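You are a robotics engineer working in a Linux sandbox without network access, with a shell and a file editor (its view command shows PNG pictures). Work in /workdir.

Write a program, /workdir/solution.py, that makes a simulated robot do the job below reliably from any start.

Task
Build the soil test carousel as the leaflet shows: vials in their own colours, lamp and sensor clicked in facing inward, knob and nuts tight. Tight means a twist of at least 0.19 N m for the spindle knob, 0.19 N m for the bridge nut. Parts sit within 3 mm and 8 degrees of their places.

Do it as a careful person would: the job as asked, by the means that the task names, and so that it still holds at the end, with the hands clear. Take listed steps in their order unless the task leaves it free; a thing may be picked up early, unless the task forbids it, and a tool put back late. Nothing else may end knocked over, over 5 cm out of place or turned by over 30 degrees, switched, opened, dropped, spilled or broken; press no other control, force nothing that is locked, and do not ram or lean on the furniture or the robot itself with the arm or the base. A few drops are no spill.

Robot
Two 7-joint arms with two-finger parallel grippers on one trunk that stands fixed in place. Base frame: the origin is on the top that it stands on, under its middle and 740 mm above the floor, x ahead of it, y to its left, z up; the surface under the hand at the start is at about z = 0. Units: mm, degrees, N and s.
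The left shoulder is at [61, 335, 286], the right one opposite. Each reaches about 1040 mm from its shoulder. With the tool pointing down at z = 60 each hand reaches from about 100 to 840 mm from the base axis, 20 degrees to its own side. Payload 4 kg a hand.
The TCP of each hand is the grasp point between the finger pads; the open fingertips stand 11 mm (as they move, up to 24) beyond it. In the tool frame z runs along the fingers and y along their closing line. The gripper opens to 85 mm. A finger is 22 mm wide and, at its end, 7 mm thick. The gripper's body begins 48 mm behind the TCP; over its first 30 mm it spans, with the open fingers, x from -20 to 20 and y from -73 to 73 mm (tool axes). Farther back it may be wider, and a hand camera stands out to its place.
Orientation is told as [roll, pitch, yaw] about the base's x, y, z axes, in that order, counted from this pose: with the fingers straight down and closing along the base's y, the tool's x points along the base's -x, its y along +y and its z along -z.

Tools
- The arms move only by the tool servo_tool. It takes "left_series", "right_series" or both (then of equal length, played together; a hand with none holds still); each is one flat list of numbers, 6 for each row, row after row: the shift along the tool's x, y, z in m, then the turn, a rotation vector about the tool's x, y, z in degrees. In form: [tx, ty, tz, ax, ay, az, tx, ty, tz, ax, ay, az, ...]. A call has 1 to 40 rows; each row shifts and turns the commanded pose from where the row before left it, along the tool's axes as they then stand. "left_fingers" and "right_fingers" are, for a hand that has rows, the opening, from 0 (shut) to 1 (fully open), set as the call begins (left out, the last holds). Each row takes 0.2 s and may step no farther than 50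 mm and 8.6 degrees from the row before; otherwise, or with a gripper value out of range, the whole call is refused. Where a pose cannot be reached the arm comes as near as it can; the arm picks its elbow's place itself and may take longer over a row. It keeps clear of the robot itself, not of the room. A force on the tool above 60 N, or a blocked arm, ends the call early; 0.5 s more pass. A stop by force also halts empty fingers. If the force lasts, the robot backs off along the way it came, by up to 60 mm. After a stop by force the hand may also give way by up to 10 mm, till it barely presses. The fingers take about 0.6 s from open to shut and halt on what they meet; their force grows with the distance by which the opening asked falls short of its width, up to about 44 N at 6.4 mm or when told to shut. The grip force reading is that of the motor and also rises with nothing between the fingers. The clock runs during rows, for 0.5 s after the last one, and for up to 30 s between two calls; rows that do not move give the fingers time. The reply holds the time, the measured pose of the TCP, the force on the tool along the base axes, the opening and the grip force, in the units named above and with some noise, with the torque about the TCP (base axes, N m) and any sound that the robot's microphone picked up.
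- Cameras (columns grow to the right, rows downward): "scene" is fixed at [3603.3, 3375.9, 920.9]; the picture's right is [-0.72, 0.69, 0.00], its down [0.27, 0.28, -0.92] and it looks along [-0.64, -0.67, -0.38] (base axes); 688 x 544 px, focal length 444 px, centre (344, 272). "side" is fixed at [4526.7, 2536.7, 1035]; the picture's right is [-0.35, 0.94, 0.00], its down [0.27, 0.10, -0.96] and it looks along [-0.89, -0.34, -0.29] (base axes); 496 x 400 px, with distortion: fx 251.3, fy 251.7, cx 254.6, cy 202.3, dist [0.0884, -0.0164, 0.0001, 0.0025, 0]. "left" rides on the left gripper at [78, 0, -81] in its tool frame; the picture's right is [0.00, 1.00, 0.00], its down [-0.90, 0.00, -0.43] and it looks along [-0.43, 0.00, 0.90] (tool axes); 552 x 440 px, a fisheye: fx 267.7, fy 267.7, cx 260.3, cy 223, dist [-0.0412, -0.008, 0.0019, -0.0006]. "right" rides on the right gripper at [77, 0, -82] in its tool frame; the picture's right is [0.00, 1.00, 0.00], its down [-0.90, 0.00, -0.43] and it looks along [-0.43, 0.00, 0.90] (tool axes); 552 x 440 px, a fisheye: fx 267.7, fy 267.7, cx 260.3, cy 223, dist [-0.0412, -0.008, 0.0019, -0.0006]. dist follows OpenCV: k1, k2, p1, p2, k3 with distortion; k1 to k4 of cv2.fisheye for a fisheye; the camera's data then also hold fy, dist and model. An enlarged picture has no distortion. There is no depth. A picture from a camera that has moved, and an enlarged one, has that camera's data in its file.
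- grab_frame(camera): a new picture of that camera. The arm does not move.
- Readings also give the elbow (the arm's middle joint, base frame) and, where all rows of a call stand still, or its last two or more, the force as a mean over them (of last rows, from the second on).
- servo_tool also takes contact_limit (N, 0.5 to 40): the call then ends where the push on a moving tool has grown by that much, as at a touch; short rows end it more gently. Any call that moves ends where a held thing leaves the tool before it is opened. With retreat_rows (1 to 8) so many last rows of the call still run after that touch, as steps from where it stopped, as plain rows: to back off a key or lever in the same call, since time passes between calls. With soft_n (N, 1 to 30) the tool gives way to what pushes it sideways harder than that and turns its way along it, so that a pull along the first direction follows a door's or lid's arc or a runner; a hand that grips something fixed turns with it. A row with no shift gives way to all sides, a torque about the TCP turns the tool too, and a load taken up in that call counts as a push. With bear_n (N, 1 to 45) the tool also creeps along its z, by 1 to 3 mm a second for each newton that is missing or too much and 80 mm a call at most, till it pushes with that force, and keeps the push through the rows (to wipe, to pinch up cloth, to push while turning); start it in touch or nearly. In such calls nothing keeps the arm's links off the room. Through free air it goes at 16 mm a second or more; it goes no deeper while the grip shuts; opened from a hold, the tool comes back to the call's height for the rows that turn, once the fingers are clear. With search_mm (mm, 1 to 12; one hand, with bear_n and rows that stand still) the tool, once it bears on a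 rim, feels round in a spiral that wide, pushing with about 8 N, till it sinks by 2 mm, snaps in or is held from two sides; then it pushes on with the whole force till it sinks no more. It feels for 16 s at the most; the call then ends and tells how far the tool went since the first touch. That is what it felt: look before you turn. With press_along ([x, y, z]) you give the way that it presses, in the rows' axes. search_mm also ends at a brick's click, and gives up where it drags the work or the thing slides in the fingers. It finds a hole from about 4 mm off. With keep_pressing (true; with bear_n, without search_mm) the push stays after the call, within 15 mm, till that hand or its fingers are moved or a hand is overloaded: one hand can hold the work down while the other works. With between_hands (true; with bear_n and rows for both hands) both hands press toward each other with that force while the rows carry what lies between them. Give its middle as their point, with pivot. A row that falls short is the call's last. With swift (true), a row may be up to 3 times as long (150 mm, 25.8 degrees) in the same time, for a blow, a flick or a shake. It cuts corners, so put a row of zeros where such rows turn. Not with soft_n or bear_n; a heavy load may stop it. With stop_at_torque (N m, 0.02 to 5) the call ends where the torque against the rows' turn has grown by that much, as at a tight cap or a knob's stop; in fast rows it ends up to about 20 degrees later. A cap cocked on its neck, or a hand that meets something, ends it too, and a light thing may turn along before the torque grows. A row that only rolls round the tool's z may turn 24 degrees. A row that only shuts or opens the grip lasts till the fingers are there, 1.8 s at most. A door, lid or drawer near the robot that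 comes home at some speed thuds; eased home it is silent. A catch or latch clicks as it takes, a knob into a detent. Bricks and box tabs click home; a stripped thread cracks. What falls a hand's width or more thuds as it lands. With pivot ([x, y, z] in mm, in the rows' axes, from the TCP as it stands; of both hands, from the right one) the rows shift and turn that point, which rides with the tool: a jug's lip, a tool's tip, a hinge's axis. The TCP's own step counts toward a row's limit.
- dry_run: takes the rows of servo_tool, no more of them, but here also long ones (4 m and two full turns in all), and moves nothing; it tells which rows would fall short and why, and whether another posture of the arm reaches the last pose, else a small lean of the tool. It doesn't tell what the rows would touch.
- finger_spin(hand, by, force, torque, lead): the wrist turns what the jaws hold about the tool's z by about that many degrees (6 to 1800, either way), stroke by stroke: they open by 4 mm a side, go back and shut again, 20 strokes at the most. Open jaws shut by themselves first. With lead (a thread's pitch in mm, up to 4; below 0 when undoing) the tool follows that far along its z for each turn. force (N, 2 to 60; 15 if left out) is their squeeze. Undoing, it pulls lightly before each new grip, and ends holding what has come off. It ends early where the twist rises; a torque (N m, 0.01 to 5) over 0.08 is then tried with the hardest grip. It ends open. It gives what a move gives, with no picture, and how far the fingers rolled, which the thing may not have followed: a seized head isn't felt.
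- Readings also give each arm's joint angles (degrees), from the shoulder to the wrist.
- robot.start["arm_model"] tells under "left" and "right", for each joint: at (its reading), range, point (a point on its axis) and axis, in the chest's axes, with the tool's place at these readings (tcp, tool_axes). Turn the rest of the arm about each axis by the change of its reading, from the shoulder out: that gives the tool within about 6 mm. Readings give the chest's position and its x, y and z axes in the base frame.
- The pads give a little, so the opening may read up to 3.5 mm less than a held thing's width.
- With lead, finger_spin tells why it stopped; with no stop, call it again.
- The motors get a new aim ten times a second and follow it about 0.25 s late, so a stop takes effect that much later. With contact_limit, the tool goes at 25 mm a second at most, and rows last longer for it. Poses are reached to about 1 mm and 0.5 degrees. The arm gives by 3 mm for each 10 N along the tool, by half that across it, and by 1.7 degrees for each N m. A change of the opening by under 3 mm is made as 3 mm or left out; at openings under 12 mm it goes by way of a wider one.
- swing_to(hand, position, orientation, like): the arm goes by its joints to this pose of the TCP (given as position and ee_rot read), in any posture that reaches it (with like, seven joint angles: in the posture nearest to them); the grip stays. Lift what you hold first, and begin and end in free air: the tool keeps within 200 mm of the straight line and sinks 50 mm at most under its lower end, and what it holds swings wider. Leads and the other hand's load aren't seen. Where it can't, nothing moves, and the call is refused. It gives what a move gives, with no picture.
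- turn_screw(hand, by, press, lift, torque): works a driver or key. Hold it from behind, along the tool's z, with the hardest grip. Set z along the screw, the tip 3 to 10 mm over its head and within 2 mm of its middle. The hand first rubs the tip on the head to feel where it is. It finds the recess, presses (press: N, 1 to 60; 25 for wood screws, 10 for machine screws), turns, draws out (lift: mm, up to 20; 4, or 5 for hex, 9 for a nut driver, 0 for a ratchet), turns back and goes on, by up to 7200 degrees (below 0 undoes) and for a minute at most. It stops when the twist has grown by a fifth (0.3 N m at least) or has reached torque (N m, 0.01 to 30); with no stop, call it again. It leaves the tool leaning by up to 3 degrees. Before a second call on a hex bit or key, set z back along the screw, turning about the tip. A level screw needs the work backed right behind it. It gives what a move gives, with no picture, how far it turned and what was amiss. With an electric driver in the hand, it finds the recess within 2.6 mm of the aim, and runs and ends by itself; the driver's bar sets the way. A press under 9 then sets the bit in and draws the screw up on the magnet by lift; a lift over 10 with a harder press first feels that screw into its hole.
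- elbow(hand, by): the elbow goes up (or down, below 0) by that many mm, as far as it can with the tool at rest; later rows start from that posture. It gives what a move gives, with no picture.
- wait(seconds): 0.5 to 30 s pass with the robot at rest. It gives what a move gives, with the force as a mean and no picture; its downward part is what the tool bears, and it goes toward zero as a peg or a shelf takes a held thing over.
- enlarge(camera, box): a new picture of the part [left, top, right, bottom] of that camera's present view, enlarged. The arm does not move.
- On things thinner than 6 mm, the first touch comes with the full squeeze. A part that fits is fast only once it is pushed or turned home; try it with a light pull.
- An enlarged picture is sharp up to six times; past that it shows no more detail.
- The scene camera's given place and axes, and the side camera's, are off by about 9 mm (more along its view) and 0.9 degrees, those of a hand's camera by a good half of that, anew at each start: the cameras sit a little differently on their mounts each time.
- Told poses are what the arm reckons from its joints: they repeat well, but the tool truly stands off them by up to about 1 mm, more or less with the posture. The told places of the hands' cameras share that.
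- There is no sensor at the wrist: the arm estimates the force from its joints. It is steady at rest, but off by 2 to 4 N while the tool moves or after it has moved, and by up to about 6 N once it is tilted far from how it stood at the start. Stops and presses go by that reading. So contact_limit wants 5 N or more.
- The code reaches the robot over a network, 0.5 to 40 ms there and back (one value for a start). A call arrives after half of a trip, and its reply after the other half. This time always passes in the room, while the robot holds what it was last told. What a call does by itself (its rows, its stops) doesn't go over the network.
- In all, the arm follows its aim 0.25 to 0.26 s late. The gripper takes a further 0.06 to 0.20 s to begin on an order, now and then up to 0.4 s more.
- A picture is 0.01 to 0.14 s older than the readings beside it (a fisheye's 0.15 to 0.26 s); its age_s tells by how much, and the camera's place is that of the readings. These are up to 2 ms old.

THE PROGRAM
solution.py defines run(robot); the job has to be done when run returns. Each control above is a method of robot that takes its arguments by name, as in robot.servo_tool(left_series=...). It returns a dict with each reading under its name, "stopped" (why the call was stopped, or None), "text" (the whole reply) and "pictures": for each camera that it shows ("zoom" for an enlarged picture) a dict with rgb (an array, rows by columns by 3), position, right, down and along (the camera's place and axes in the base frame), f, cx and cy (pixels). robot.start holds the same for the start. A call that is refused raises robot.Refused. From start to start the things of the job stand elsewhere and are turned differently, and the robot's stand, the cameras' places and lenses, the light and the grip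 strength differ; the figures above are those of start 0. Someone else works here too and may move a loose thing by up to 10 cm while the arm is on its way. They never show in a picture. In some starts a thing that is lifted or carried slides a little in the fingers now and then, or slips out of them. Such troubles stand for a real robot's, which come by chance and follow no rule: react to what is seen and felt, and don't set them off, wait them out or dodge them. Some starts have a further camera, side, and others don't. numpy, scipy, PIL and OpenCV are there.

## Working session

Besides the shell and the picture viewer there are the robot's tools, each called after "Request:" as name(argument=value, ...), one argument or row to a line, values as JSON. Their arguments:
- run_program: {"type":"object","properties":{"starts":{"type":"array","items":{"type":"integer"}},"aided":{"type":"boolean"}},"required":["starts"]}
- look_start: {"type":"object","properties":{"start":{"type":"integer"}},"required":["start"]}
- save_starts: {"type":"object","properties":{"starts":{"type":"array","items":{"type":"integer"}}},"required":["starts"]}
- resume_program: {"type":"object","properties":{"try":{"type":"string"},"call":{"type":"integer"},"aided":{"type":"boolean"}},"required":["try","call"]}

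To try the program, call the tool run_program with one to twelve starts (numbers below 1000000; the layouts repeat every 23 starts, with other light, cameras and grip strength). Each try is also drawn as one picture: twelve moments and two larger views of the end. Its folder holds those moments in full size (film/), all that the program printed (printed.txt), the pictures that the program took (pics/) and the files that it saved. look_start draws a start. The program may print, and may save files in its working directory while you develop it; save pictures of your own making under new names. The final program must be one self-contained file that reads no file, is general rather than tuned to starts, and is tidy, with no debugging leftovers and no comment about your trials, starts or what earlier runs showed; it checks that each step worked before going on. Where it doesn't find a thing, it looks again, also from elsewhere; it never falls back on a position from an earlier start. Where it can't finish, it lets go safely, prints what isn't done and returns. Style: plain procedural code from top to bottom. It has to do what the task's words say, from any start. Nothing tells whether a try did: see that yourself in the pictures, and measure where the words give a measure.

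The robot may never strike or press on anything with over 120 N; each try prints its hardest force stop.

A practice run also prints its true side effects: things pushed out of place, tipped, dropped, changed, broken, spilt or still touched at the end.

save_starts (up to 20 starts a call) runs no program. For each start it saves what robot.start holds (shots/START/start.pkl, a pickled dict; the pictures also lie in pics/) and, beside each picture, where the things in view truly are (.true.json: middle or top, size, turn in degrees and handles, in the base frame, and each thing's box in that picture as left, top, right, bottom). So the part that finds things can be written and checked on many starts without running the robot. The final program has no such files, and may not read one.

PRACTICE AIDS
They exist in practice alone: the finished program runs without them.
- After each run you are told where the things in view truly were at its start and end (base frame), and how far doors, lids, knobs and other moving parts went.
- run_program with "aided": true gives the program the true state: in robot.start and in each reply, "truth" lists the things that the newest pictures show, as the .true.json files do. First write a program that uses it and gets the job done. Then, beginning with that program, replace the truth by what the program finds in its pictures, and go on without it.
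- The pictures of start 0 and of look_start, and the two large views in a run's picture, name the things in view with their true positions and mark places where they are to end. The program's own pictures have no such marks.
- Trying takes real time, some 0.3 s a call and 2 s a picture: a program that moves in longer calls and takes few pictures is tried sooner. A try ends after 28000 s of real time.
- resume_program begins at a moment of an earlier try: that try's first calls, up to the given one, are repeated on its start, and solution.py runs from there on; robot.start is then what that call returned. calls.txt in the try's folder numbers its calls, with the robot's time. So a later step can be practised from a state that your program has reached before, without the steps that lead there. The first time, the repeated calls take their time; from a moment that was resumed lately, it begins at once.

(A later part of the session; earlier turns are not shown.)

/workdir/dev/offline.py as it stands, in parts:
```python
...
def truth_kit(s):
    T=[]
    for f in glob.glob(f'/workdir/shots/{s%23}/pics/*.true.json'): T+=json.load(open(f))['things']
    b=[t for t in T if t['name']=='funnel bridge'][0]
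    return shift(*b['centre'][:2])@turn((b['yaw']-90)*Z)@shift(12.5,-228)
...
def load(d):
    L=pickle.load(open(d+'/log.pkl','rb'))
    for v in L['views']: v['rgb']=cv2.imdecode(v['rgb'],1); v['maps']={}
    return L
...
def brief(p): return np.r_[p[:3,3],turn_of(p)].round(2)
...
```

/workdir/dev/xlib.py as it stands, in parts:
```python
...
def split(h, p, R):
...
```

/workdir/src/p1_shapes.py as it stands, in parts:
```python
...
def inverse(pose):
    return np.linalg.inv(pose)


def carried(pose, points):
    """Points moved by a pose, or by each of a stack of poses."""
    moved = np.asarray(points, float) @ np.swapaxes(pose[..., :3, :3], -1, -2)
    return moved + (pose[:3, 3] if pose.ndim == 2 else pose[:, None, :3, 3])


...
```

```bash
cd /workdir; cat dev/x7.py; cat dev/xlib.py | head -120; ls runs/010_start6 runs/010_start6/* | head -60; cat runs/010_start6/printed.txt | cut -c1-400 | head -80
```

```text
r = math.radians
K0 = np.array([487.5, 0, 0])
def tip(w): return 11 + math.sqrt(57.5**2 - (37 - (85.4 - w) / 2)**2) - 44
def say(h, tag):
    q = S['last']
    print(tag, 't', q['time_s'], q[h + '_position'], q[h + '_ee_rot'], 'F', q[h + '_ft_force'], 'w', q[h + '_width'], 'g', q[h + '_grip_force'], (q['stopped'] or '')[:70])
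    extra = [l for l in q['text'].split('\n') if 'joints allow' not in l and not l.startswith(('stopped', 'left_', 'right_', 'chest', 'time_s'))]
    if extra: print('   TEXT', ' | '.join(extra)[:600])
def settle(h, p, R):
    for i in range(3):
        if np.linalg.norm(pose(h)[0] - p) < 0.3: break
        go(h, p, R, still=1)
def over(h, p, R, fingers=None, z=200):
    p0, Ra = pose(h)
    fly(h, [p0[0], p0[1], max(p0[2], z)], Ra, still=0)
    fly(h, [p[0], p[1], z], R, still=0, fingers=fingers)
    fly(h, p, R)
    settle(h, p, R)
def pick(h, x, y, ztip, hd, w, tag):
    R = tool(r(hd)); p = np.array([x, y, ztip + tip(w)])
    over(h, p + [0, 0, 60], R, w + 16)
    go(h, p, R, step=15, still=1); settle(h, p, R)
    go(h, p, R, fingers=0, still=4); say(h, 'grip ' + tag)
    go(h, p + [0, 0, 100], R, step=25, still=1); say(h, 'lifted')
    zm(h, pose(h)[0] + [0, 0, -25], 50, 'hand ' + tag)
def put(h, x, y, z0, z1, hd, w, tag, lim=12):
    R = tool(r(hd)); p = np.array([K0[0] + x, K0[1] + y, z0 + tip(w)])
    over(h, p, R); say(h, 'hover ' + tag)
    zm(h, pose(h)[0] + [0, 0, -45], 70, 'hover ' + tag)
    go(h, [p[0], p[1], z1 + tip(w)], R, step=5, contact_limit=lim); say(h, 'down')
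    print('   tip z', round(pose(h)[0][2] - tip(w), 1))
def bear(h, w, n, search=None, rows=5):
    kw = {'search_mm': search} if search else {}
    note(S['robot'].servo_tool(**{h + '_series': [0.0] * 6 * rows}, bear_n=n, **kw)); say(h, 'bear %s %s tip %.1f' % (n, search, pose(h)[0][2] - tip(w)))
def leave(h, w, tag, P):
    p, R = pose(h)
    go(h, p, R, fingers=w + 12, still=3); say(h, 'open')
    go(h, [p[0], p[1], 190], R, step=20, still=2)
    zm(h, K0 + P, 70, 'after ' + tag)
def spin(h, tag):
    for i in range(3):
        note(S['robot'].finger_spin(hand=h, by=1800, force=15, torque=0.3, lead=1.0)); say(h, 'spin ' + tag)
        if 'twist' in S['last']['text'].lower(): break


def run(robot):
    S['robot'] = robot
    note(robot.start)
    h = 'right'
    fly(h, [500, -200, 250], tool(r(-90)))
    pick(h, 654, -157, 12.5, -90, 33.4, 'bearing')
    put(h, 0, 1, 100, 20, -90, 33.4, 'bearing')
    bear(h, 33.4, 15, 3)
    bear(h, 33.4, 15, rows=15)
    bear(h, 33.4, 30, rows=10)
    bear(h, 33.4, 45, rows=10)
    leave(h, 33.4, 'bearing', [0, 0, 40])
    pick(h, 413, -206, 39, -111.7 - 90 + 180, 26.4, 'carousel')
    put(h, 1, 0, 128, 60, 90, 26.4, 'carousel')
    bear(h, 26.4, 15, 3)
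    bear(h, 26.4, 25, rows=10)
    leave(h, 26.4, 'carousel', [0, 0, 60])
    pick(h, 625, 6, 22, -90, 25, 'knob')
    put(h, 0, 1, 112, 90, -90, 25, 'knob', 6)
    bear(h, 25, 8, rows=6)
    spin(h, 'knob')
    leave(h, 25, 'knob', [0, 0, 80])
    pick(h, 417, 133, 43, 0, 17.5, 'blue')
    put(h, 19.5 + 1.5, -33.8, 100, 60, -60, 17.5, 'blue')
    bear(h, 17.5, 10, 3)
    leave(h, 17.5, 'blue', [20, -30, 80])
    pick(h, 400, -315, 70, -90, 18, 'spacer')
    put(h, -38.8 + 1.5, -73.7, 190, 75, -90, 18, 'spacer')
    bear(h, 18, 10, 3)
    leave(h, 18, 'spacer', [-39, -74, 80])
    fly(h, [400, -300, 300], tool(r(-90)))
    h = 'left'
    fly(h, [450, 300, 250], tool(r(90)))
    pick(h, 400, 315, 70, 90, 18, 'spacer')
    put(h, -38.8, 73.7, 190, 75, 90, 18, 'spacer')
    bear(h, 18, 10, 3)
    leave(h, 18, 'spacer', [-39, 74, 80])
    pick(h, 475, 228, 22, 90, 28, 'bridge')
    put(h, -38.8, 0, 126, 95, 90, 28, 'bridge')
    bear(h, 28, 10, 3)
    leave(h, 28, 'bridge', [-39, 0, 110])
    fly(h, [400, 400, 300], tool(r(90)))
    h = 'right'
    pick(h, 601, -255, 22, -90, 25, 'nut')
    put(h, -38.8, -73.7, 140, 120, -90, 25, 'nut', 6)
    spin(h, 'nut')
    leave(h, 25, 'nut', [-39, -74, 120])
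    pick(h, 367, 158, 47, 30, 44, 'funnel')
    put(h, -38.8, 0, 156, 130, 90, 44, 'funnel')
    bear(h, 44, 10, 3)
    leave(h, 44, 'funnel', [-39, 0, 120])
    dump()
    print('.' * 3000)
import math, time, pickle, os
import numpy as np
import cv2
from scipy.spatial.transform import Rotation as Rot

R0 = np.diag([-1.0, 1.0, -1.0])
S = {}

def rpy(r, p, y):
    return Rot.from_euler('xyz', [r, p, y], degrees=True).as_matrix() @ R0

def note(rep):
    S['last'] = rep
    return rep

def pose(h):
    r = S['last']
    return np.array(r[h + '_position'], float), rpy(*r[h + '_ee_rot'])

def rows_to(p0, Ra, p1, Rb, step=45, astep=8):
    rv = Rot.from_matrix(Ra.T @ Rb).as_rotvec()
    n = max(1, math.ceil(np.linalg.norm(p1 - p0) / step), math.ceil(np.degrees(np.linalg.norm(rv)) / astep))
    rows = []
    R = Ra
    for i in range(n):
        rows.append(list(R.T @ (p1 - p0) / n / 1000) + list(np.degrees(rv) / n))
        R = R @ Rot.from_rotvec(rv / n).as_matrix()
    return rows

def go(h, p, R=None, step=45, astep=8, fingers=None, still=0, **kw):
    p0, Ra = pose(h)
    R = Ra if R is None else R
    rows = rows_to(p0, Ra, np.array(p, float), R, step, astep) + [[0] * 6] * still
    while rows:
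        a = {h + '_series': [float(v) for r in rows[:40] for v in r]}
        if fingers is not None:
            a[h + '_fingers'] = fingers / 85
        rep = note(S['robot'].servo_tool(**a, **kw))
        rows = rows[40:]
        if rep['stopped']:
            print('stopped', rep['stopped'])
            break
    return rep

def show(h, tag=''):
    r = S['last']
    print(tag, 't', r['time_s'], h, r[h + '_position'], r[h + '_ee_rot'], 'F', r[h + '_ft_force'], 'M', r[h + '_moment'], 'w', r[h + '_width'], 'g', r[h + '_grip_force'], 'q', r[h + '_joint angles'], r['stopped'] or '')

def cam_axes(c):
    return np.array([c['right'], c['down'], c['along']], float)

def project(c, P):
    v = (np.asarray(P, float) - c['position']) @ cam_axes(c).T
    if c.get('model') == 'fisheye':
        r = np.maximum(np.hypot(v[..., 0], v[..., 1]), 1e-9)
        t = np.arctan2(r, v[..., 2])
        k = c['dist']
        s = t * (1 + k[0] * t**2 + k[1] * t**4 + k[2] * t**6 + k[3] * t**8) / r
    else:
        s = 1 / v[..., 2]
    return np.stack([c['cx'] + c['f'] * v[..., 0] * s, c['cy'] + c.get('fy', c['f']) * v[..., 1] * s], -1)

def cam_now(h):
    c = dict(S['robot'].start['pictures'][h])
    st = S['robot'].start
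    Ra = rpy(*st[h + '_ee_rot']); pa = np.array(st[h + '_position'])
    p, R = pose(h)
    D = R @ Ra.T
    c['position'] = p + D @ (c['position'] - pa)
    for k in ('right', 'down', 'along'):
        c[k] = D @ c[k]
    return c

def zoom(h, P, half):
    c = cam_now(h)
    u = project(c, P)
    r = c['f'] * half / np.linalg.norm(np.array(P) - c['position'])
    box = [max(0, u[0] - r), max(0, u[1] - r), min(552, u[0] + r), min(440, u[1] + r)]
    try:
        rep = S['robot'].enlarge(camera=h, box=[int(round(b)) for b in box])
        return rep
    except S['robot'].Refused as e:
        print('refused', e, box)

SH = {'left': np.array([60., 330, 286]), 'right': np.array([60., -330, 286])}

def split(h, p, R):
    a = R[:, 2]
    ax = np.cross([0, 0, -1.], a)
    n = np.linalg.norm(ax)
    lean = ax / max(n, 1e-9) * math.atan2(n, -a[2])
    x = Rot.from_rotvec(-lean).apply(R[:, 0])
    w = p - 310 * a - SH[h]
    az = math.atan2(w[1], w[0])
    return lean, az + (math.atan2(x[1], x[0]) - az + math.pi) % (2 * math.pi) - math.pi

def tool(heading, lean=(0, 0, 0)):
    return Rot.from_rotvec(np.array(lean, float)).as_matrix() @ Rot.from_rotvec([0, 0, heading + math.pi]).as_matrix() @ R0

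def fly(h, p, R, fingers=None, still=2, h0=None):
    p = np.array(p, float)
    p0, Ra = pose(h)
    l0, y0 = split(h, p0, Ra)
    q7 = S['last'][h + '_joint angles'][6] * (1 if h == 'right' else -1)
    w = p0 - SH[h]
    y0 += 2 * math.pi * round((math.atan2(w[1], w[0]) + math.radians(q7) - y0) / (2 * math.pi))
    l1, y1 = split(h, p, R)
    n = max(1, math.ceil(np.linalg.norm(p - p0) / 45), math.ceil(math.degrees(abs(y1 - y0) + np.linalg.norm(l1 - l0)) / 8))
    rows = []
    pa = p0
    for i in range(1, n + 1):
        t = i / n
        pb, Rb = p0 + (p - p0) * t, tool(y0 + (y1 - y0) * t, l0 + (l1 - l0) * t)
        rows.append(list(Ra.T @ (pb - pa) / 1000) + list(Rot.from_matrix(Ra.T @ Rb).as_rotvec(degrees=True)))
        pa, Ra = pb, Rb
    rows += [[0] * 6] * still
    while rows:
        a = {h + '_series': [float(v) for r in rows[:40] for v in r]}
        if fingers is not None:
            a[h + '_fingers'] = fingers / 85
runs/010_start6/calls.txt
runs/010_start6/film.png
runs/010_start6/log.pkl
runs/010_start6/printed.txt
runs/010_start6/solution.py

runs/010_start6:
calls.txt
film
film.png
log.pkl
pics
printed.txt
solution.py

runs/010_start6/film:
00_0s.png
01_18s.png
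02_36s.png
03_55s.png
04_75s.png
05_95s.png
06_175s.png
07_325s.png
08_388s.png
09_454s.png
10_604s.png
11_711s.png

runs/010_start6/pics:
000_left.json
000_left.png
000_right.json
000_right.png
000_scene.json
000_scene.png
000_side.json
000_side.png
017_zoom.json
017_zoom.png
025_zoom.json
025_zoom.png
037_zoom.json
037_zoom.png
052_zoom.json
052_zoom.png
060_zoom.json
060_zoom.png
069_zoom.json
069_zoom.png
083_zoom.json
083_zoom.png
091_zoom.json
091_zoom.png
103_zoom.json
103_zoom.png
116_zoom.json
116_zoom.png
124_zoom.json
124_zoom.png
grip bearing t 19.9 [654.3, -156.9, 36.3] [0.3, 0.1, 90.3] F [-0.8, 2.3, 0.2] w 33.5 g 49.5 
lifted t 21.4 [653.7, -157.7, 135.5] [-0.1, 0.0, 89.8] F [-0.7, 0.6, -0.5] w 33.5 g 49.9 
hover bearing t 28.2 [487.8, 0.9, 124.1] [-0.4, 0.3, 90.1] F [-0.9, 1.5, 1.3] w 33.5 g 49.6 
down t 30.1 [487.5, 0.4, 105.7] [-0.4, 0.0, 89.7] F [2.5, 4.0, -0.5] w 33.5 g 50.0 stopped in row 7 (right hand): the force on the tool changed by as muc
   tip z 82.3
bear 15 3 tip 81.8 t 36.4 [486.2, -0.3, 105.2] [-1.6, -0.7, 89.5] F [0.6, 2.6, -1.2] w 33.5 g 50.1 stopped in row 5 (right hand): it sank and bears again, or is held fro
   TEXT the right tool went since the first touch: [-1.1, -0.8, -0.3]
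bear 15 None tip 81.1 t 39.9 [486.8, 0.3, 104.5] [-1.7, -1.0, 89.5] F [-4.7, -1.7, 14.6] w 33.5 g 49.3 
bear 30 None tip 56.5 t 42.4 [487.1, 0.3, 79.9] [-1.6, -1.0, 89.5] F [-6.1, -3.1, 20.7] w 33.1 g 50.3 
bear 45 None tip 26.2 t 44.9 [487.7, 2.2, 49.6] [-1.2, -1.0, 89.7] F [-14.0, -9.1, 44.9] w 33.1 g 49.5 
open t 47.0 [487.9, 2.0, 49.8] [-0.9, -0.8, 89.6] F [-0.8, -0.3, -0.6] w 45.7 g 0.1 
grip carousel t 62.3 [413.1, -205.6, 63.6] [0.0, 0.2, 158.2] F [-0.4, -0.4, 2.1] w 26.6 g 50.0 
lifted t 63.8 [412.1, -206.3, 163.0] [-0.4, 0.0, 158.3] F [-0.4, 2.4, -0.1] w 26.6 g 49.5 
hover carousel t 72.0 [488.7, 0.2, 151.3] [-0.3, 0.0, -90.2] F [-0.4, 0.8, -1.1] w 26.6 g 49.7 
down t 75.3 [487.6, -0.5, 100.3] [-0.1, -0.3, -90.2] F [-4.0, 1.4, 1.7] w 26.6 g 49.7 stopped in row 13 (right hand): the force on the tool changed by as mu
   tip z 76.3
bear 15 3 tip 75.6 t 82.4 [486.5, -1.4, 99.6] [1.1, 1.0, -90.6] F [-1.1, 0.1, 2.4] w 26.6 g 50.2 stopped in row 5 (right hand): it sank and bears again, or is held fro
   TEXT the right tool went since the first touch: [-1.1, -1.1, -0.8]
bear 25 None tip 67.2 t 84.9 [486.8, -0.6, 91.2] [1.0, 1.0, -90.7] F [-6.8, -4.9, 21.0] w 26.6 g 49.9 
open t 87.3 [486.8, -0.6, 91.2] [1.0, 0.9, -90.6] F [-0.5, 0.4, 1.7] w 38.2 g 0.1 
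grip knob t 104.3 [624.8, 6.1, 46.7] [-0.2, 0.1, 90.3] F [-0.4, 3.6, 1.3] w 25.2 g 49.7 
lifted t 105.8 [625.4, 6.0, 145.1] [0.4, 0.3, 89.6] F [0.7, 2.0, -0.7] w 25.2 g 49.5 
hover knob t 112.2 [487.2, 0.9, 136.1] [-0.2, -0.2, 90.0] F [-1.7, 0.8, -0.3] w 25.2 g 49.8 
down t 113.5 [487.3, -0.6, 127.1] [0.1, 0.2, 89.9] F [-1.3, 0.2, -2.7] w 25.2 g 49.7 stopped in row 4 (right hand): the force on the tool changed by as muc
   tip z 103.0
bear 8 None tip 103.0 t 115.2 [487.5, -0.2, 127.1] [-0.1, 0.1, 89.9] F [-4.0, -4.1, 8.3] w 25.2 g 49.5 
spin knob t 174.6 [487.1, -0.5, 126.4] [-0.6, -0.2, 19.8] F [0.0, 1.2, 0.7] w 37.4 g 0.1 
   TEXT fingers rolled: 790.0 | strokes: 5
spin knob t 246.2 [486.9, -0.9, 126.3] [0.3, 0.2, 19.6] F [-0.7, 0.4, -0.1] w 37.4 g 0.1 
   TEXT fingers rolled: 900.0 | strokes: 6
spin knob t 308.5 [487.4, -1.0, 126.5] [-0.6, 0.0, -170.6] F [0.0, 0.6, 0.8] w 37.4 g 0.1 the twist at the wrist rose to the torque asked for
   TEXT fingers rolled: 541.0 | strokes: 6
open t 309.8 [487.4, -1.0, 126.5] [-0.6, 0.0, -170.6] F [0.0, 0.7, 0.8] w 37.4 g 0.0 
grip blue t 320.4 [424.0, 118.3, 198.5] [-0.6, -0.2, -178.8] F [-0.8, -1.1, -0.9] w 0.0 g 40.1 
   TEXT right hand out of reach, approached as far as the arm can: row 1 (row 1: the arm would meet the other arm; short by 44.0 mm and 0.0 degrees)
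lifted t 321.1 [424.0, 118.2, 198.6] [-0.6, -0.2, -178.8] F [-0.6, -1.2, -0.8] w 0.0 g 39.8 
   TEXT right hand out of reach, approached as far as the arm can: row 1 (row 1: the arm would meet the other arm; short by 18.0 mm and 1.0 degrees)
hover blue t 327.9 [508.2, -34.1, 124.8] [-0.1, 0.2, 120.2] F [-1.7, 1.1, -0.5] w 0.0 g 40.2 
down t 330.3 [508.1, -34.5, 84.2] [-0.1, 0.2, 120.2] F [0.4, 0.4, 1.7] w 0.0 g 40.4 
   tip z 59.8
bear 10 3 tip 56.9 t 347.6 [507.8, -34.7, 81.3] [-0.3, -0.1, 120.0] F [0.5, -0.4, 9.1] w 0.0 g 40.2 
   TEXT the right tool went since the first touch: [-0.2, -0.1, 0.0]
open t 349.7 [507.3, -35.0, 81.4] [-0.2, -0.1, 120.0] F [-1.7, 1.6, 0.5] w 29.9 g 0.1 
grip spacer t 360.7 [399.8, -315.2, 94.5] [0.0, 0.0, 90.0] F [-0.2, 2.8, -0.9] w 18.0 g 49.9 
lifted t 362.2 [399.5, -315.5, 195.1] [-0.1, 0.0, 90.0] F [-1.0, 0.9, -1.0] w 18.0 g 49.8 
hover spacer t 368.5 [450.3, -74.2, 215.1] [0.0, 0.1, 90.4] F [0.5, 1.6, -1.2] w 18.0 g 49.9 
down t 371.8 [454.7, -78.4, 160.4] [-0.7, 0.8, 89.9] F [1.3, 0.6, 0.0] w 18.0 g 50.5 stopped in row 14 (right hand): the force on the tool changed by as mu
   tip z 136.0
bear 10 3 tip 69.1 t 382.3 [454.7, -90.2, 93.5] [0.6, 1.3, 90.6] F [-2.6, -2.4, 0.7] w 18.0 g 49.8 stopped in row 5 (right hand): it sank and bears again, or is held fro
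   TEXT the right tool went since the first touch: [-1.9, -9.6, -56.0]
open t 384.0 [454.7, -90.2, 93.5] [0.6, 1.2, 90.6] F [-2.4, -2.1, 0.3] w 30.2 g 0.1 
grip spacer t 402.4 [400.2, 315.0, 94.4] [-0.1, 0.2, -89.8] F [0.8, 0.3, 0.6] w 18.0 g 49.9 
lifted t 404.1 [399.4, 315.0, 195.0] [0.2, -0.1, -90.1] F [3.2, -0.6, 0.5] w 18.0 g 49.7 
hover spacer t 410.4 [448.7, 74.2, 215.2] [-0.1, 0.0, -90.1] F [1.1, 0.9, -1.0] w 18.0 g 49.6 
down t 413.5 [451.1, 79.3, 163.9] [0.1, 0.8, -89.9] F [0.5, 2.0, 1.0] w 18.0 g 49.2 stopped in row 13 (left hand): the force on the tool changed by as muc
   tip z 139.5
bear 10 3 tip 69.4 t 421.1 [454.7, 89.1, 93.8] [-0.5, 3.1, -89.9] F [0.2, 0.3, 1.0] w 18.0 g 49.6 stopped in row 5 (left hand): it sank and bears again, or is held from
   TEXT the left tool went since the first touch: [2.0, 6.5, -56.2]
open t 422.6 [454.7, 89.1, 93.9] [-0.5, 3.1, -89.9] F [0.9, -0.2, 0.5] w 30.2 g 0.1 
grip bridge t 436.4 [475.1, 228.7, 45.8] [-0.3, 0.1, -89.8] F [2.1, 0.4, 1.6] w 28.1 g 49.6 
lifted t 438.1 [474.8, 228.1, 146.4] [-0.3, 0.1, -89.8] F [0.6, 1.6, 0.8] w 28.1 g 49.5 
hover bridge t 444.8 [448.6, 0.1, 149.8] [0.1, 0.0, -90.3] F [1.4, 3.2, -1.1] w 28.1 g 49.9 
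down t 446.7 [447.7, -0.3, 123.4] [0.5, 0.1, -89.8] F [-0.7, 3.8, 8.0] w 28.1 g 49.9 
   tip z 99.5
bear 10 3 tip 97.5 t 453.8 [447.7, 0.0, 121.4] [0.4, 0.1, -89.9] F [2.0, 1.8, -0.3] w 28.1 g 50.1 stopped in row 5 (left hand): it sank and bears again, or is held from
   TEXT the left tool went since the first touch: [-0.2, 0.3, -2.3]
open t 455.5 [442.0, 0.1, 120.3] [0.2, 0.1, -90.0] F [-10.2, 4.5, 2.3] w 38.9 g 0.1 
grip nut t 474.2 [601.0, -254.6, 46.4] [-0.1, 0.2, 89.8] F [0.3, 1.7, -2.3] w 25.6 g 50.3 
lifted t 475.7 [600.3, -255.6, 146.0] [0.0, -0.1, 90.1] F [-0.4, 1.1, -0.4] w 25.6 g 49.5 
hover nut t 482.1 [449.4, -73.5, 164.0] [0.0, -0.1, 90.1] F [-0.4, 1.7, -1.3] w 25.6 g 49.3 
down t 483.2 [449.2, -73.4, 160.2] [0.0, -0.1, 90.1] F [0.3, 1.5, 0.7] w 25.6 g 49.6 stopped in row 3 (right hand): the force on the tool changed by as muc
   tip z 136.1
spin nut t 545.1 [446.7, -71.9, 160.9] [-0.3, -0.1, -0.1] F [-0.2, 2.3, 1.8] w 38.2 g 0.1 
   TEXT fingers rolled: 810.0 | strokes: 6
spin nut t 604.3 [446.4, -71.9, 160.8] [-0.4, 0.4, -0.5] F [1.2, 1.9, 1.2] w 38.2 g 0.1 
   TEXT fingers rolled: 720.0 | strokes: 5
spin nut t 675.8 [447.1, -71.8, 159.9] [0.7, 0.3, 51.2] F [1.1, 0.3, -1.5] w 38.2 g 0.1 the twist at the wrist rose to the torque asked for
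   TEXT fingers rolled: 682.0 | strokes: 6
open t 677.1 [447.1, -71.8, 159.9] [0.7, 0.3, 51.2] F [1.1, 0.4, -1.4] w 38.2 g 0.0 
grip funnel t 690.9 [367.0, 158.0, 70.0] [-0.1, 0.1, -150.3] F [0.4, -0.8, 2.4] w 43.9 g 49.2 
```

View /workdir/start0/pics/000_right.png

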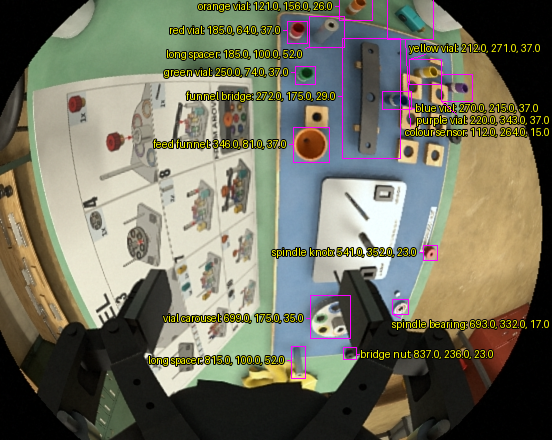

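```bash
cd /workdir; ls pics | head -50; python -c "
import json
d=json.load(open('shots/0/pics/000_right.true.json'))
print(d.keys())
for t in d['things']: print(t)
"
```

```text
m.png
m2.png
starts0.png
starts1.png
starts2.png
starts3.png
dict_keys(['time_s', 'things'])
{'name': 'spindle bearing', 'centre': [693.0, 332.0, 17.0], 'size': [33.0, 33.0, 12.0], 'yaw': 111.0, 'tilt': 0, 'foot_top_z': [11.0, 23.0], 'box': [392, 299, 408, 314]}
{'name': 'vial carousel', 'centre': [699.0, 175.0, 35.0], 'size': [110.0, 110.0, 48.0], 'yaw': -14.0, 'tilt': 0, 'foot_top_z': [11.0, 59.0], 'box': [310, 295, 350, 338]}
{'name': 'red vial', 'centre': [185.0, 64.0, 37.0], 'size': [18.0, 18.0, 52.0], 'yaw': -105.0, 'tilt': 0, 'foot_top_z': [11.0, 63.0], 'box': [287, 21, 307, 43]}
{'name': 'orange vial', 'centre': [121.0, 156.0, 26.0], 'size': [18.0, 18.0, 52.0], 'yaw': 77.0, 'tilt': 0, 'foot_top_z': [0.0, 52.0], 'box': [339, -7, 372, 20]}
{'name': 'yellow vial', 'centre': [212.0, 271.0, 37.0], 'size': [18.0, 18.0, 52.0], 'yaw': -15.0, 'tilt': 0, 'foot_top_z': [11.0, 63.0], 'box': [409, 59, 441, 84]}
{'name': 'green vial', 'centre': [250.0, 74.0, 37.0], 'size': [18.0, 18.0, 52.0], 'yaw': -65.0, 'tilt': 0, 'foot_top_z': [11.0, 63.0], 'box': [295, 66, 315, 84]}
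{'name': 'blue vial', 'centre': [270.0, 215.0, 37.0], 'size': [18.0, 18.0, 52.0], 'yaw': 154.0, 'tilt': 0, 'foot_top_z': [11.0, 63.0], 'box': [382, 91, 411, 109]}
{'name': 'purple vial', 'centre': [220.0, 343.0, 37.0], 'size': [18.0, 18.0, 52.0], 'yaw': -99.0, 'tilt': 0, 'foot_top_z': [11.0, 63.0], 'box': [441, 74, 472, 101]}
{'name': 'long spacer', 'centre': [815.0, 100.0, 52.0], 'size': [18.0, 18.0, 81.0], 'yaw': 180.0, 'tilt': 0, 'foot_top_z': [11.0, 92.0], 'box': [291, 346, 305, 378]}
{'name': 'long spacer', 'centre': [185.0, 100.0, 52.0], 'size': [18.0, 18.0, 81.0], 'yaw': 180.0, 'tilt': 0, 'foot_top_z': [11.0, 92.0], 'box': [309, 16, 344, 47]}
{'name': 'funnel bridge', 'centre': [272.0, 175.0, 29.0], 'size': [176.0, 28.0, 8.0], 'yaw': -180.0, 'tilt': 0, 'foot_top_z': [25.0, 33.0], 'box': [342, 38, 400, 158]}
{'name': 'feed funnel', 'centre': [346.0, 81.0, 37.0], 'size': [44.0, 44.0, 52.0], 'yaw': -148.0, 'tilt': 0, 'foot_top_z': [11.0, 63.0], 'box': [293, 127, 329, 162]}
{'name': 'spindle knob', 'centre': [541.0, 352.0, 23.0], 'size': [25.0, 25.0, 24.0], 'yaw': -57.0, 'tilt': 0, 'foot_top_z': [11.0, 35.0], 'box': [423, 245, 437, 260]}
{'name': 'test lamp', 'centre': [791.0, 346.0, 26.0], 'size': [29.0, 30.0, 52.0], 'yaw': -163.0, 'tilt': 90, 'foot_top_z': [11.0, 40.0]}
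{'name': 'colour sensor', 'centre': [112.0, 264.0, 15.0], 'size': [29.0, 30.0, 52.0], 'yaw': 140.0, 'tilt': 90, 'foot_top_z': [0.0, 30.0], 'box': [387, -2, 433, 39]}
{'name': 'bridge nut', 'centre': [837.0, 236.0, 23.0], 'size': [25.0, 25.0, 24.0], 'yaw': -163.0, 'tilt': 0, 'foot_top_z': [11.0, 35.0], 'box': [343, 347, 356, 359]}
```

```bash
cd /workdir; cat > dev/u1.py <<'E'
exec(open('/workdir/dev/offline.py').read())
for s in range(23):
    T={}
    for f in glob.glob(f'/workdir/shots/{s}/pics/*.true.json'):
        for t in json.load(open(f))['things']: T[t['name']+str(t['centre'])]=t
    K=truth_kit(s); out=[]
    for t in sorted(T.values(),key=lambda t:t['name']):
        c=carried(inverse(K),t['centre'])
        n=t['name'].split()[0][:3] if 'vial' in t['name'] and 'car' not in t['name'] else t['name'].split()[-1][:4].upper()
        if n in('BRID',) or n=='SPAC' and t['tilt']==0: continue
        out.append(f"{n}({c[0]:.0f},{c[1]:.0f},{c[2]:.0f}"+(f",t{t['tilt']})" if t['tilt'] else ')'))
    print(s,brief(K)[[0,1,5]].round(),' '.join(out))
E
OMP_NUM_THREADS=1 timeout 100 python dev/u1.py
```

```text
0 [500. 188.  90.] blu(28,230,37) NUT(48,-337,23) SENS(77,388,15,t90) FUNN(-107,154,37) gre(-114,250,37) ora(-31,379,26) pur(156,280,37) red(-123,315,37) BEAR(144,-193,17) KNOB(164,-41,23) LAMP(158,-291,26,t90) CARO(-13,-199,35) yel(84,288,37)
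1 [ 588. -200.    0.] blu(34,183,37) NUT(108,-344,23) SENS(76,345,24,t78) FUNN(-104,374,26) gre(56,302,37) ora(-122,264,37) pur(-86,229,37) red(24,398,26) BEAR(186,-96,12,t22) KNOB(-70,-359,23) LAMP(70,-222,26,t90) CARO(-50,-197,35) yel(-130,155,37)
2 [500. 188.  90.] blu(-116,242,37) NUT(158,-232,23) SENS(20,363,20,t107) FUNN(-90,145,26,t66) gre(166,135,37) ora(36,140,37) pur(68,289,37) red(-139,347,37) BEAR(75,-172,17) KNOB(146,-64,23) LAMP(99,-246,26,t90) CARO(-73,-219,35) yel(200,329,9,t89)
3 [486.  -9.  45.] blu(-85,403,26) NUT(38,-399,12) SENS(28,165,26,t90) FUNN(159,203,37) gre(164,287,37) ora(-79,142,37) pur(96,372,26) red(62,329,37) BEAR(185,68,12,t23) KNOB(-38,-341,23) LAMP(105,-403,15,t90) CARO(-62,-185,35) yel(-69,352,37)
4 [ 588. -100.    0.] blu(-26,374,26) NUT(146,-259,23) SENS(96,195,37,t29) FUNN(86,376,26) gre(74,308,37) ora(-84,137,37) pur(-134,134,37) red(-112,359,37) BEAR(128,114,17) KNOB(164,-177,23) LAMP(60,-404,15,t90) CARO(156,-71,35) yel(32,132,37)
5 [488. -50.   0.] blu(-54,281,37) NUT(70,-271,23) SENS(-116,379,15,t81) FUNN(-26,409,26) gre(26,201,37) ora(120,393,9,t89) pur(-114,251,37) red(-140,302,37) BEAR(186,77,12,t22) KNOB(-50,-310,23) LAMP(2,-316,26,t90) CARO(-62,-185,35) yel(206,189,9,t89)
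6 [488.   0.   0.] blu(-70,133,37) NUT(114,-255,23) SENS(128,396,16,t90) FUNN(-120,158,37) gre(92,318,37) ora(-18,394,26) pur(38,163,37) red(-78,260,37) BEAR(166,-157,17) KNOB(138,6,23) LAMP(162,-351,26,t90) CARO(-74,-206,35) yel(32,198,37)
7 [ 588. -200.    0.] blu(-80,429,9,t89) NUT(68,-291,23) SENS(86,382,14,t86) FUNN(-122,147,37) gre(-22,405,26) ora(208,191,9,t89) pur(-120,289,37) red(70,321,37) BEAR(172,125,17) KNOB(72,-195,23) LAMP(104,-391,15,t90) CARO(-62,-185,35) yel(-56,276,37)
8 [486.  -9.  45.] blu(169,199,37) NUT(91,-230,23) SENS(207,289,15,t90) FUNN(-107,227,37) gre(161,375,26) ora(96,186,37) pur(-132,298,37) red(-98,376,26) BEAR(129,115,17) KNOB(91,-140,23) LAMP(-8,-384,15,t90) CARO(-60,-215,35) yel(111,394,26)
9 [ 588. -200.    0.] blu(150,317,37) NUT(104,-402,12) SENS(192,262,17,t73) FUNN(-112,150,37) gre(36,283,37) ora(128,150,37) pur(-112,259,37) red(182,197,26) BEAR(180,-104,14,t30) KNOB(142,6,23) LAMP(-6,-353,26,t90) CARO(-62,-185,35) yel(180,375,26)
10 [500. 188.  90.] blu(-35,393,26) NUT(159,-400,12) SENS(47,398,13,t78) FUNN(-124,367,26) gre(200,356,9,t89) ora(158,277,37) pur(-11,355,37) red(-61,157,37) BEAR(-119,-13,17) KNOB(181,-292,12) LAMP(19,-383,15,t90) CARO(-69,-215,35) yel(-120,253,37)
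11 [ 588. -200.    0.] blu(198,164,9,t89) NUT(-4,-353,23) SENS(88,321,25,t81) FUNN(22,399,26) gre(160,270,37) ora(-126,221,37) pur(34,268,37) red(152,380,26) BEAR(106,-4,17) KNOB(140,-65,23) LAMP(148,-403,15,t90) CARO(-62,-185,35) yel(-82,277,37)
12 [ 538. -150.    0.] blu(172,180,37) NUT(36,-316,23) SENS(162,267,24,t78) FUNN(-116,251,37) gre(-50,296,37) ora(136,377,26) pur(-56,372,26) red(38,228,37) BEAR(170,-162,17) KNOB(146,24,23) LAMP(138,-388,15,t90) CARO(-62,-185,35) yel(74,385,26)
13 [500. 188.  90.] blu(43,404,26) NUT(58,-359,23) SENS(-129,330,24,t78) FUNN(-104,238,26,t67) gre(170,252,37) ora(-71,144,37) pur(154,181,37) red(21,359,37) BEAR(149,96,17) KNOB(186,-208,12) LAMP(73,-409,15,t90) CARO(-62,-185,35) yel(68,386,9,t89)
14 [ 588. -200.    0.] blu(-74,159,37) NUT(6,-327,23) SENS(160,314,25,t84) FUNN(-76,381,26) gre(102,397,26) ora(98,258,37) pur(-96,268,37) red(-126,192,37) BEAR(124,-63,17) KNOB(170,-197,23) LAMP(94,-232,26,t90) CARO(-62,-185,35) yel(0,357,37)
15 [ 588. -200.    0.] blu(-54,331,37) NUT(110,-352,23) SENS(92,363,20,t107) FUNN(156,154,37) gre(134,396,26) ora(-58,399,9,t89) pur(34,182,37) red(84,291,37) BEAR(-120,-60,17) KNOB(110,-94,23) LAMP(24,-305,26,t90) CARO(-62,-185,35) yel(210,275,9,t90)
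16 [ 588. -200.    0.] blu(98,245,37) NUT(56,-291,23) SENS(168,154,24,t78) FUNN(116,396,26) gre(-22,349,37) ora(184,288,26) pur(46,357,37) red(198,357,9,t89) BEAR(-114,-32,17) KNOB(168,-68,23) LAMP(26,-411,15,t90) CARO(-50,-222,35) yel(-110,275,37)
17 [ 538. -150.    0.] blu(148,178,37) NUT(-16,-350,23) SENS(44,302,26,t82) FUNN(-92,190,39) gre(34,389,26) ora(-80,388,26) pur(-136,393,9,t90) red(-54,261,37) BEAR(188,64,11,t20) KNOB(152,-132,23) LAMP(184,-352,23,t106) CARO(-56,-203,35) yel(158,269,37)
18 [ 588. -200.    0.] blu(92,348,37) NUT(108,-359,23) SENS(202,160,15,t90) FUNN(-60,369,26) gre(-146,252,37) ora(-118,154,37) pur(170,237,37) red(28,188,37) BEAR(190,-316,11,t20) KNOB(138,-38,23) LAMP(28,-331,26,t90) CARO(-62,-185,35) yel(98,301,37)
19 [ 538. -150.    0.] blu(-102,257,37) NUT(166,-423,12,t180) SENS(-130,396,15,t90) FUNN(180,282,26) gre(158,169,37) ora(-140,290,37) pur(24,178,37) red(58,398,26) BEAR(116,-86,17) KNOB(102,101,23) LAMP(166,-225,26,t90) CARO(-70,-222,35) yel(96,398,26)
20 [500. 188.  90.] blu(38,264,37) NUT(97,-233,23) SENS(-84,157,24,t78) FUNN(-29,394,15,t67) gre(128,343,37) ora(-142,320,37) pur(-102,228,37) red(84,326,37) BEAR(181,-56,13,t29) KNOB(110,-28,23) LAMP(94,-282,26,t90) CARO(-22,-213,35) yel(-122,194,37)
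21 [ 588. -200.    0.] blu(-56,132,37) NUT(40,-393,12) SENS(154,384,13,t78) FUNN(-144,386,26) gre(-88,238,37) ora(-56,170,37) pur(-130,300,37) red(90,391,9,t89) BEAR(150,-57,17) KNOB(52,-203,23) LAMP(42,-313,26,t90) CARO(-62,-185,35) yel(14,354,37)
22 [488.   0.   0.] blu(24,384,26) NUT(60,-387,12) SENS(100,159,34,t86) FUNN(-114,176,39,t1) gre(-102,359,37) ora(138,392,26) pur(-138,397,26) red(-128,295,37) BEAR(-36,-299,17) KNOB(186,-12,12) LAMP(148,-394,15,t90) CARO(-62,-185,35) yel(164,257,37)
```

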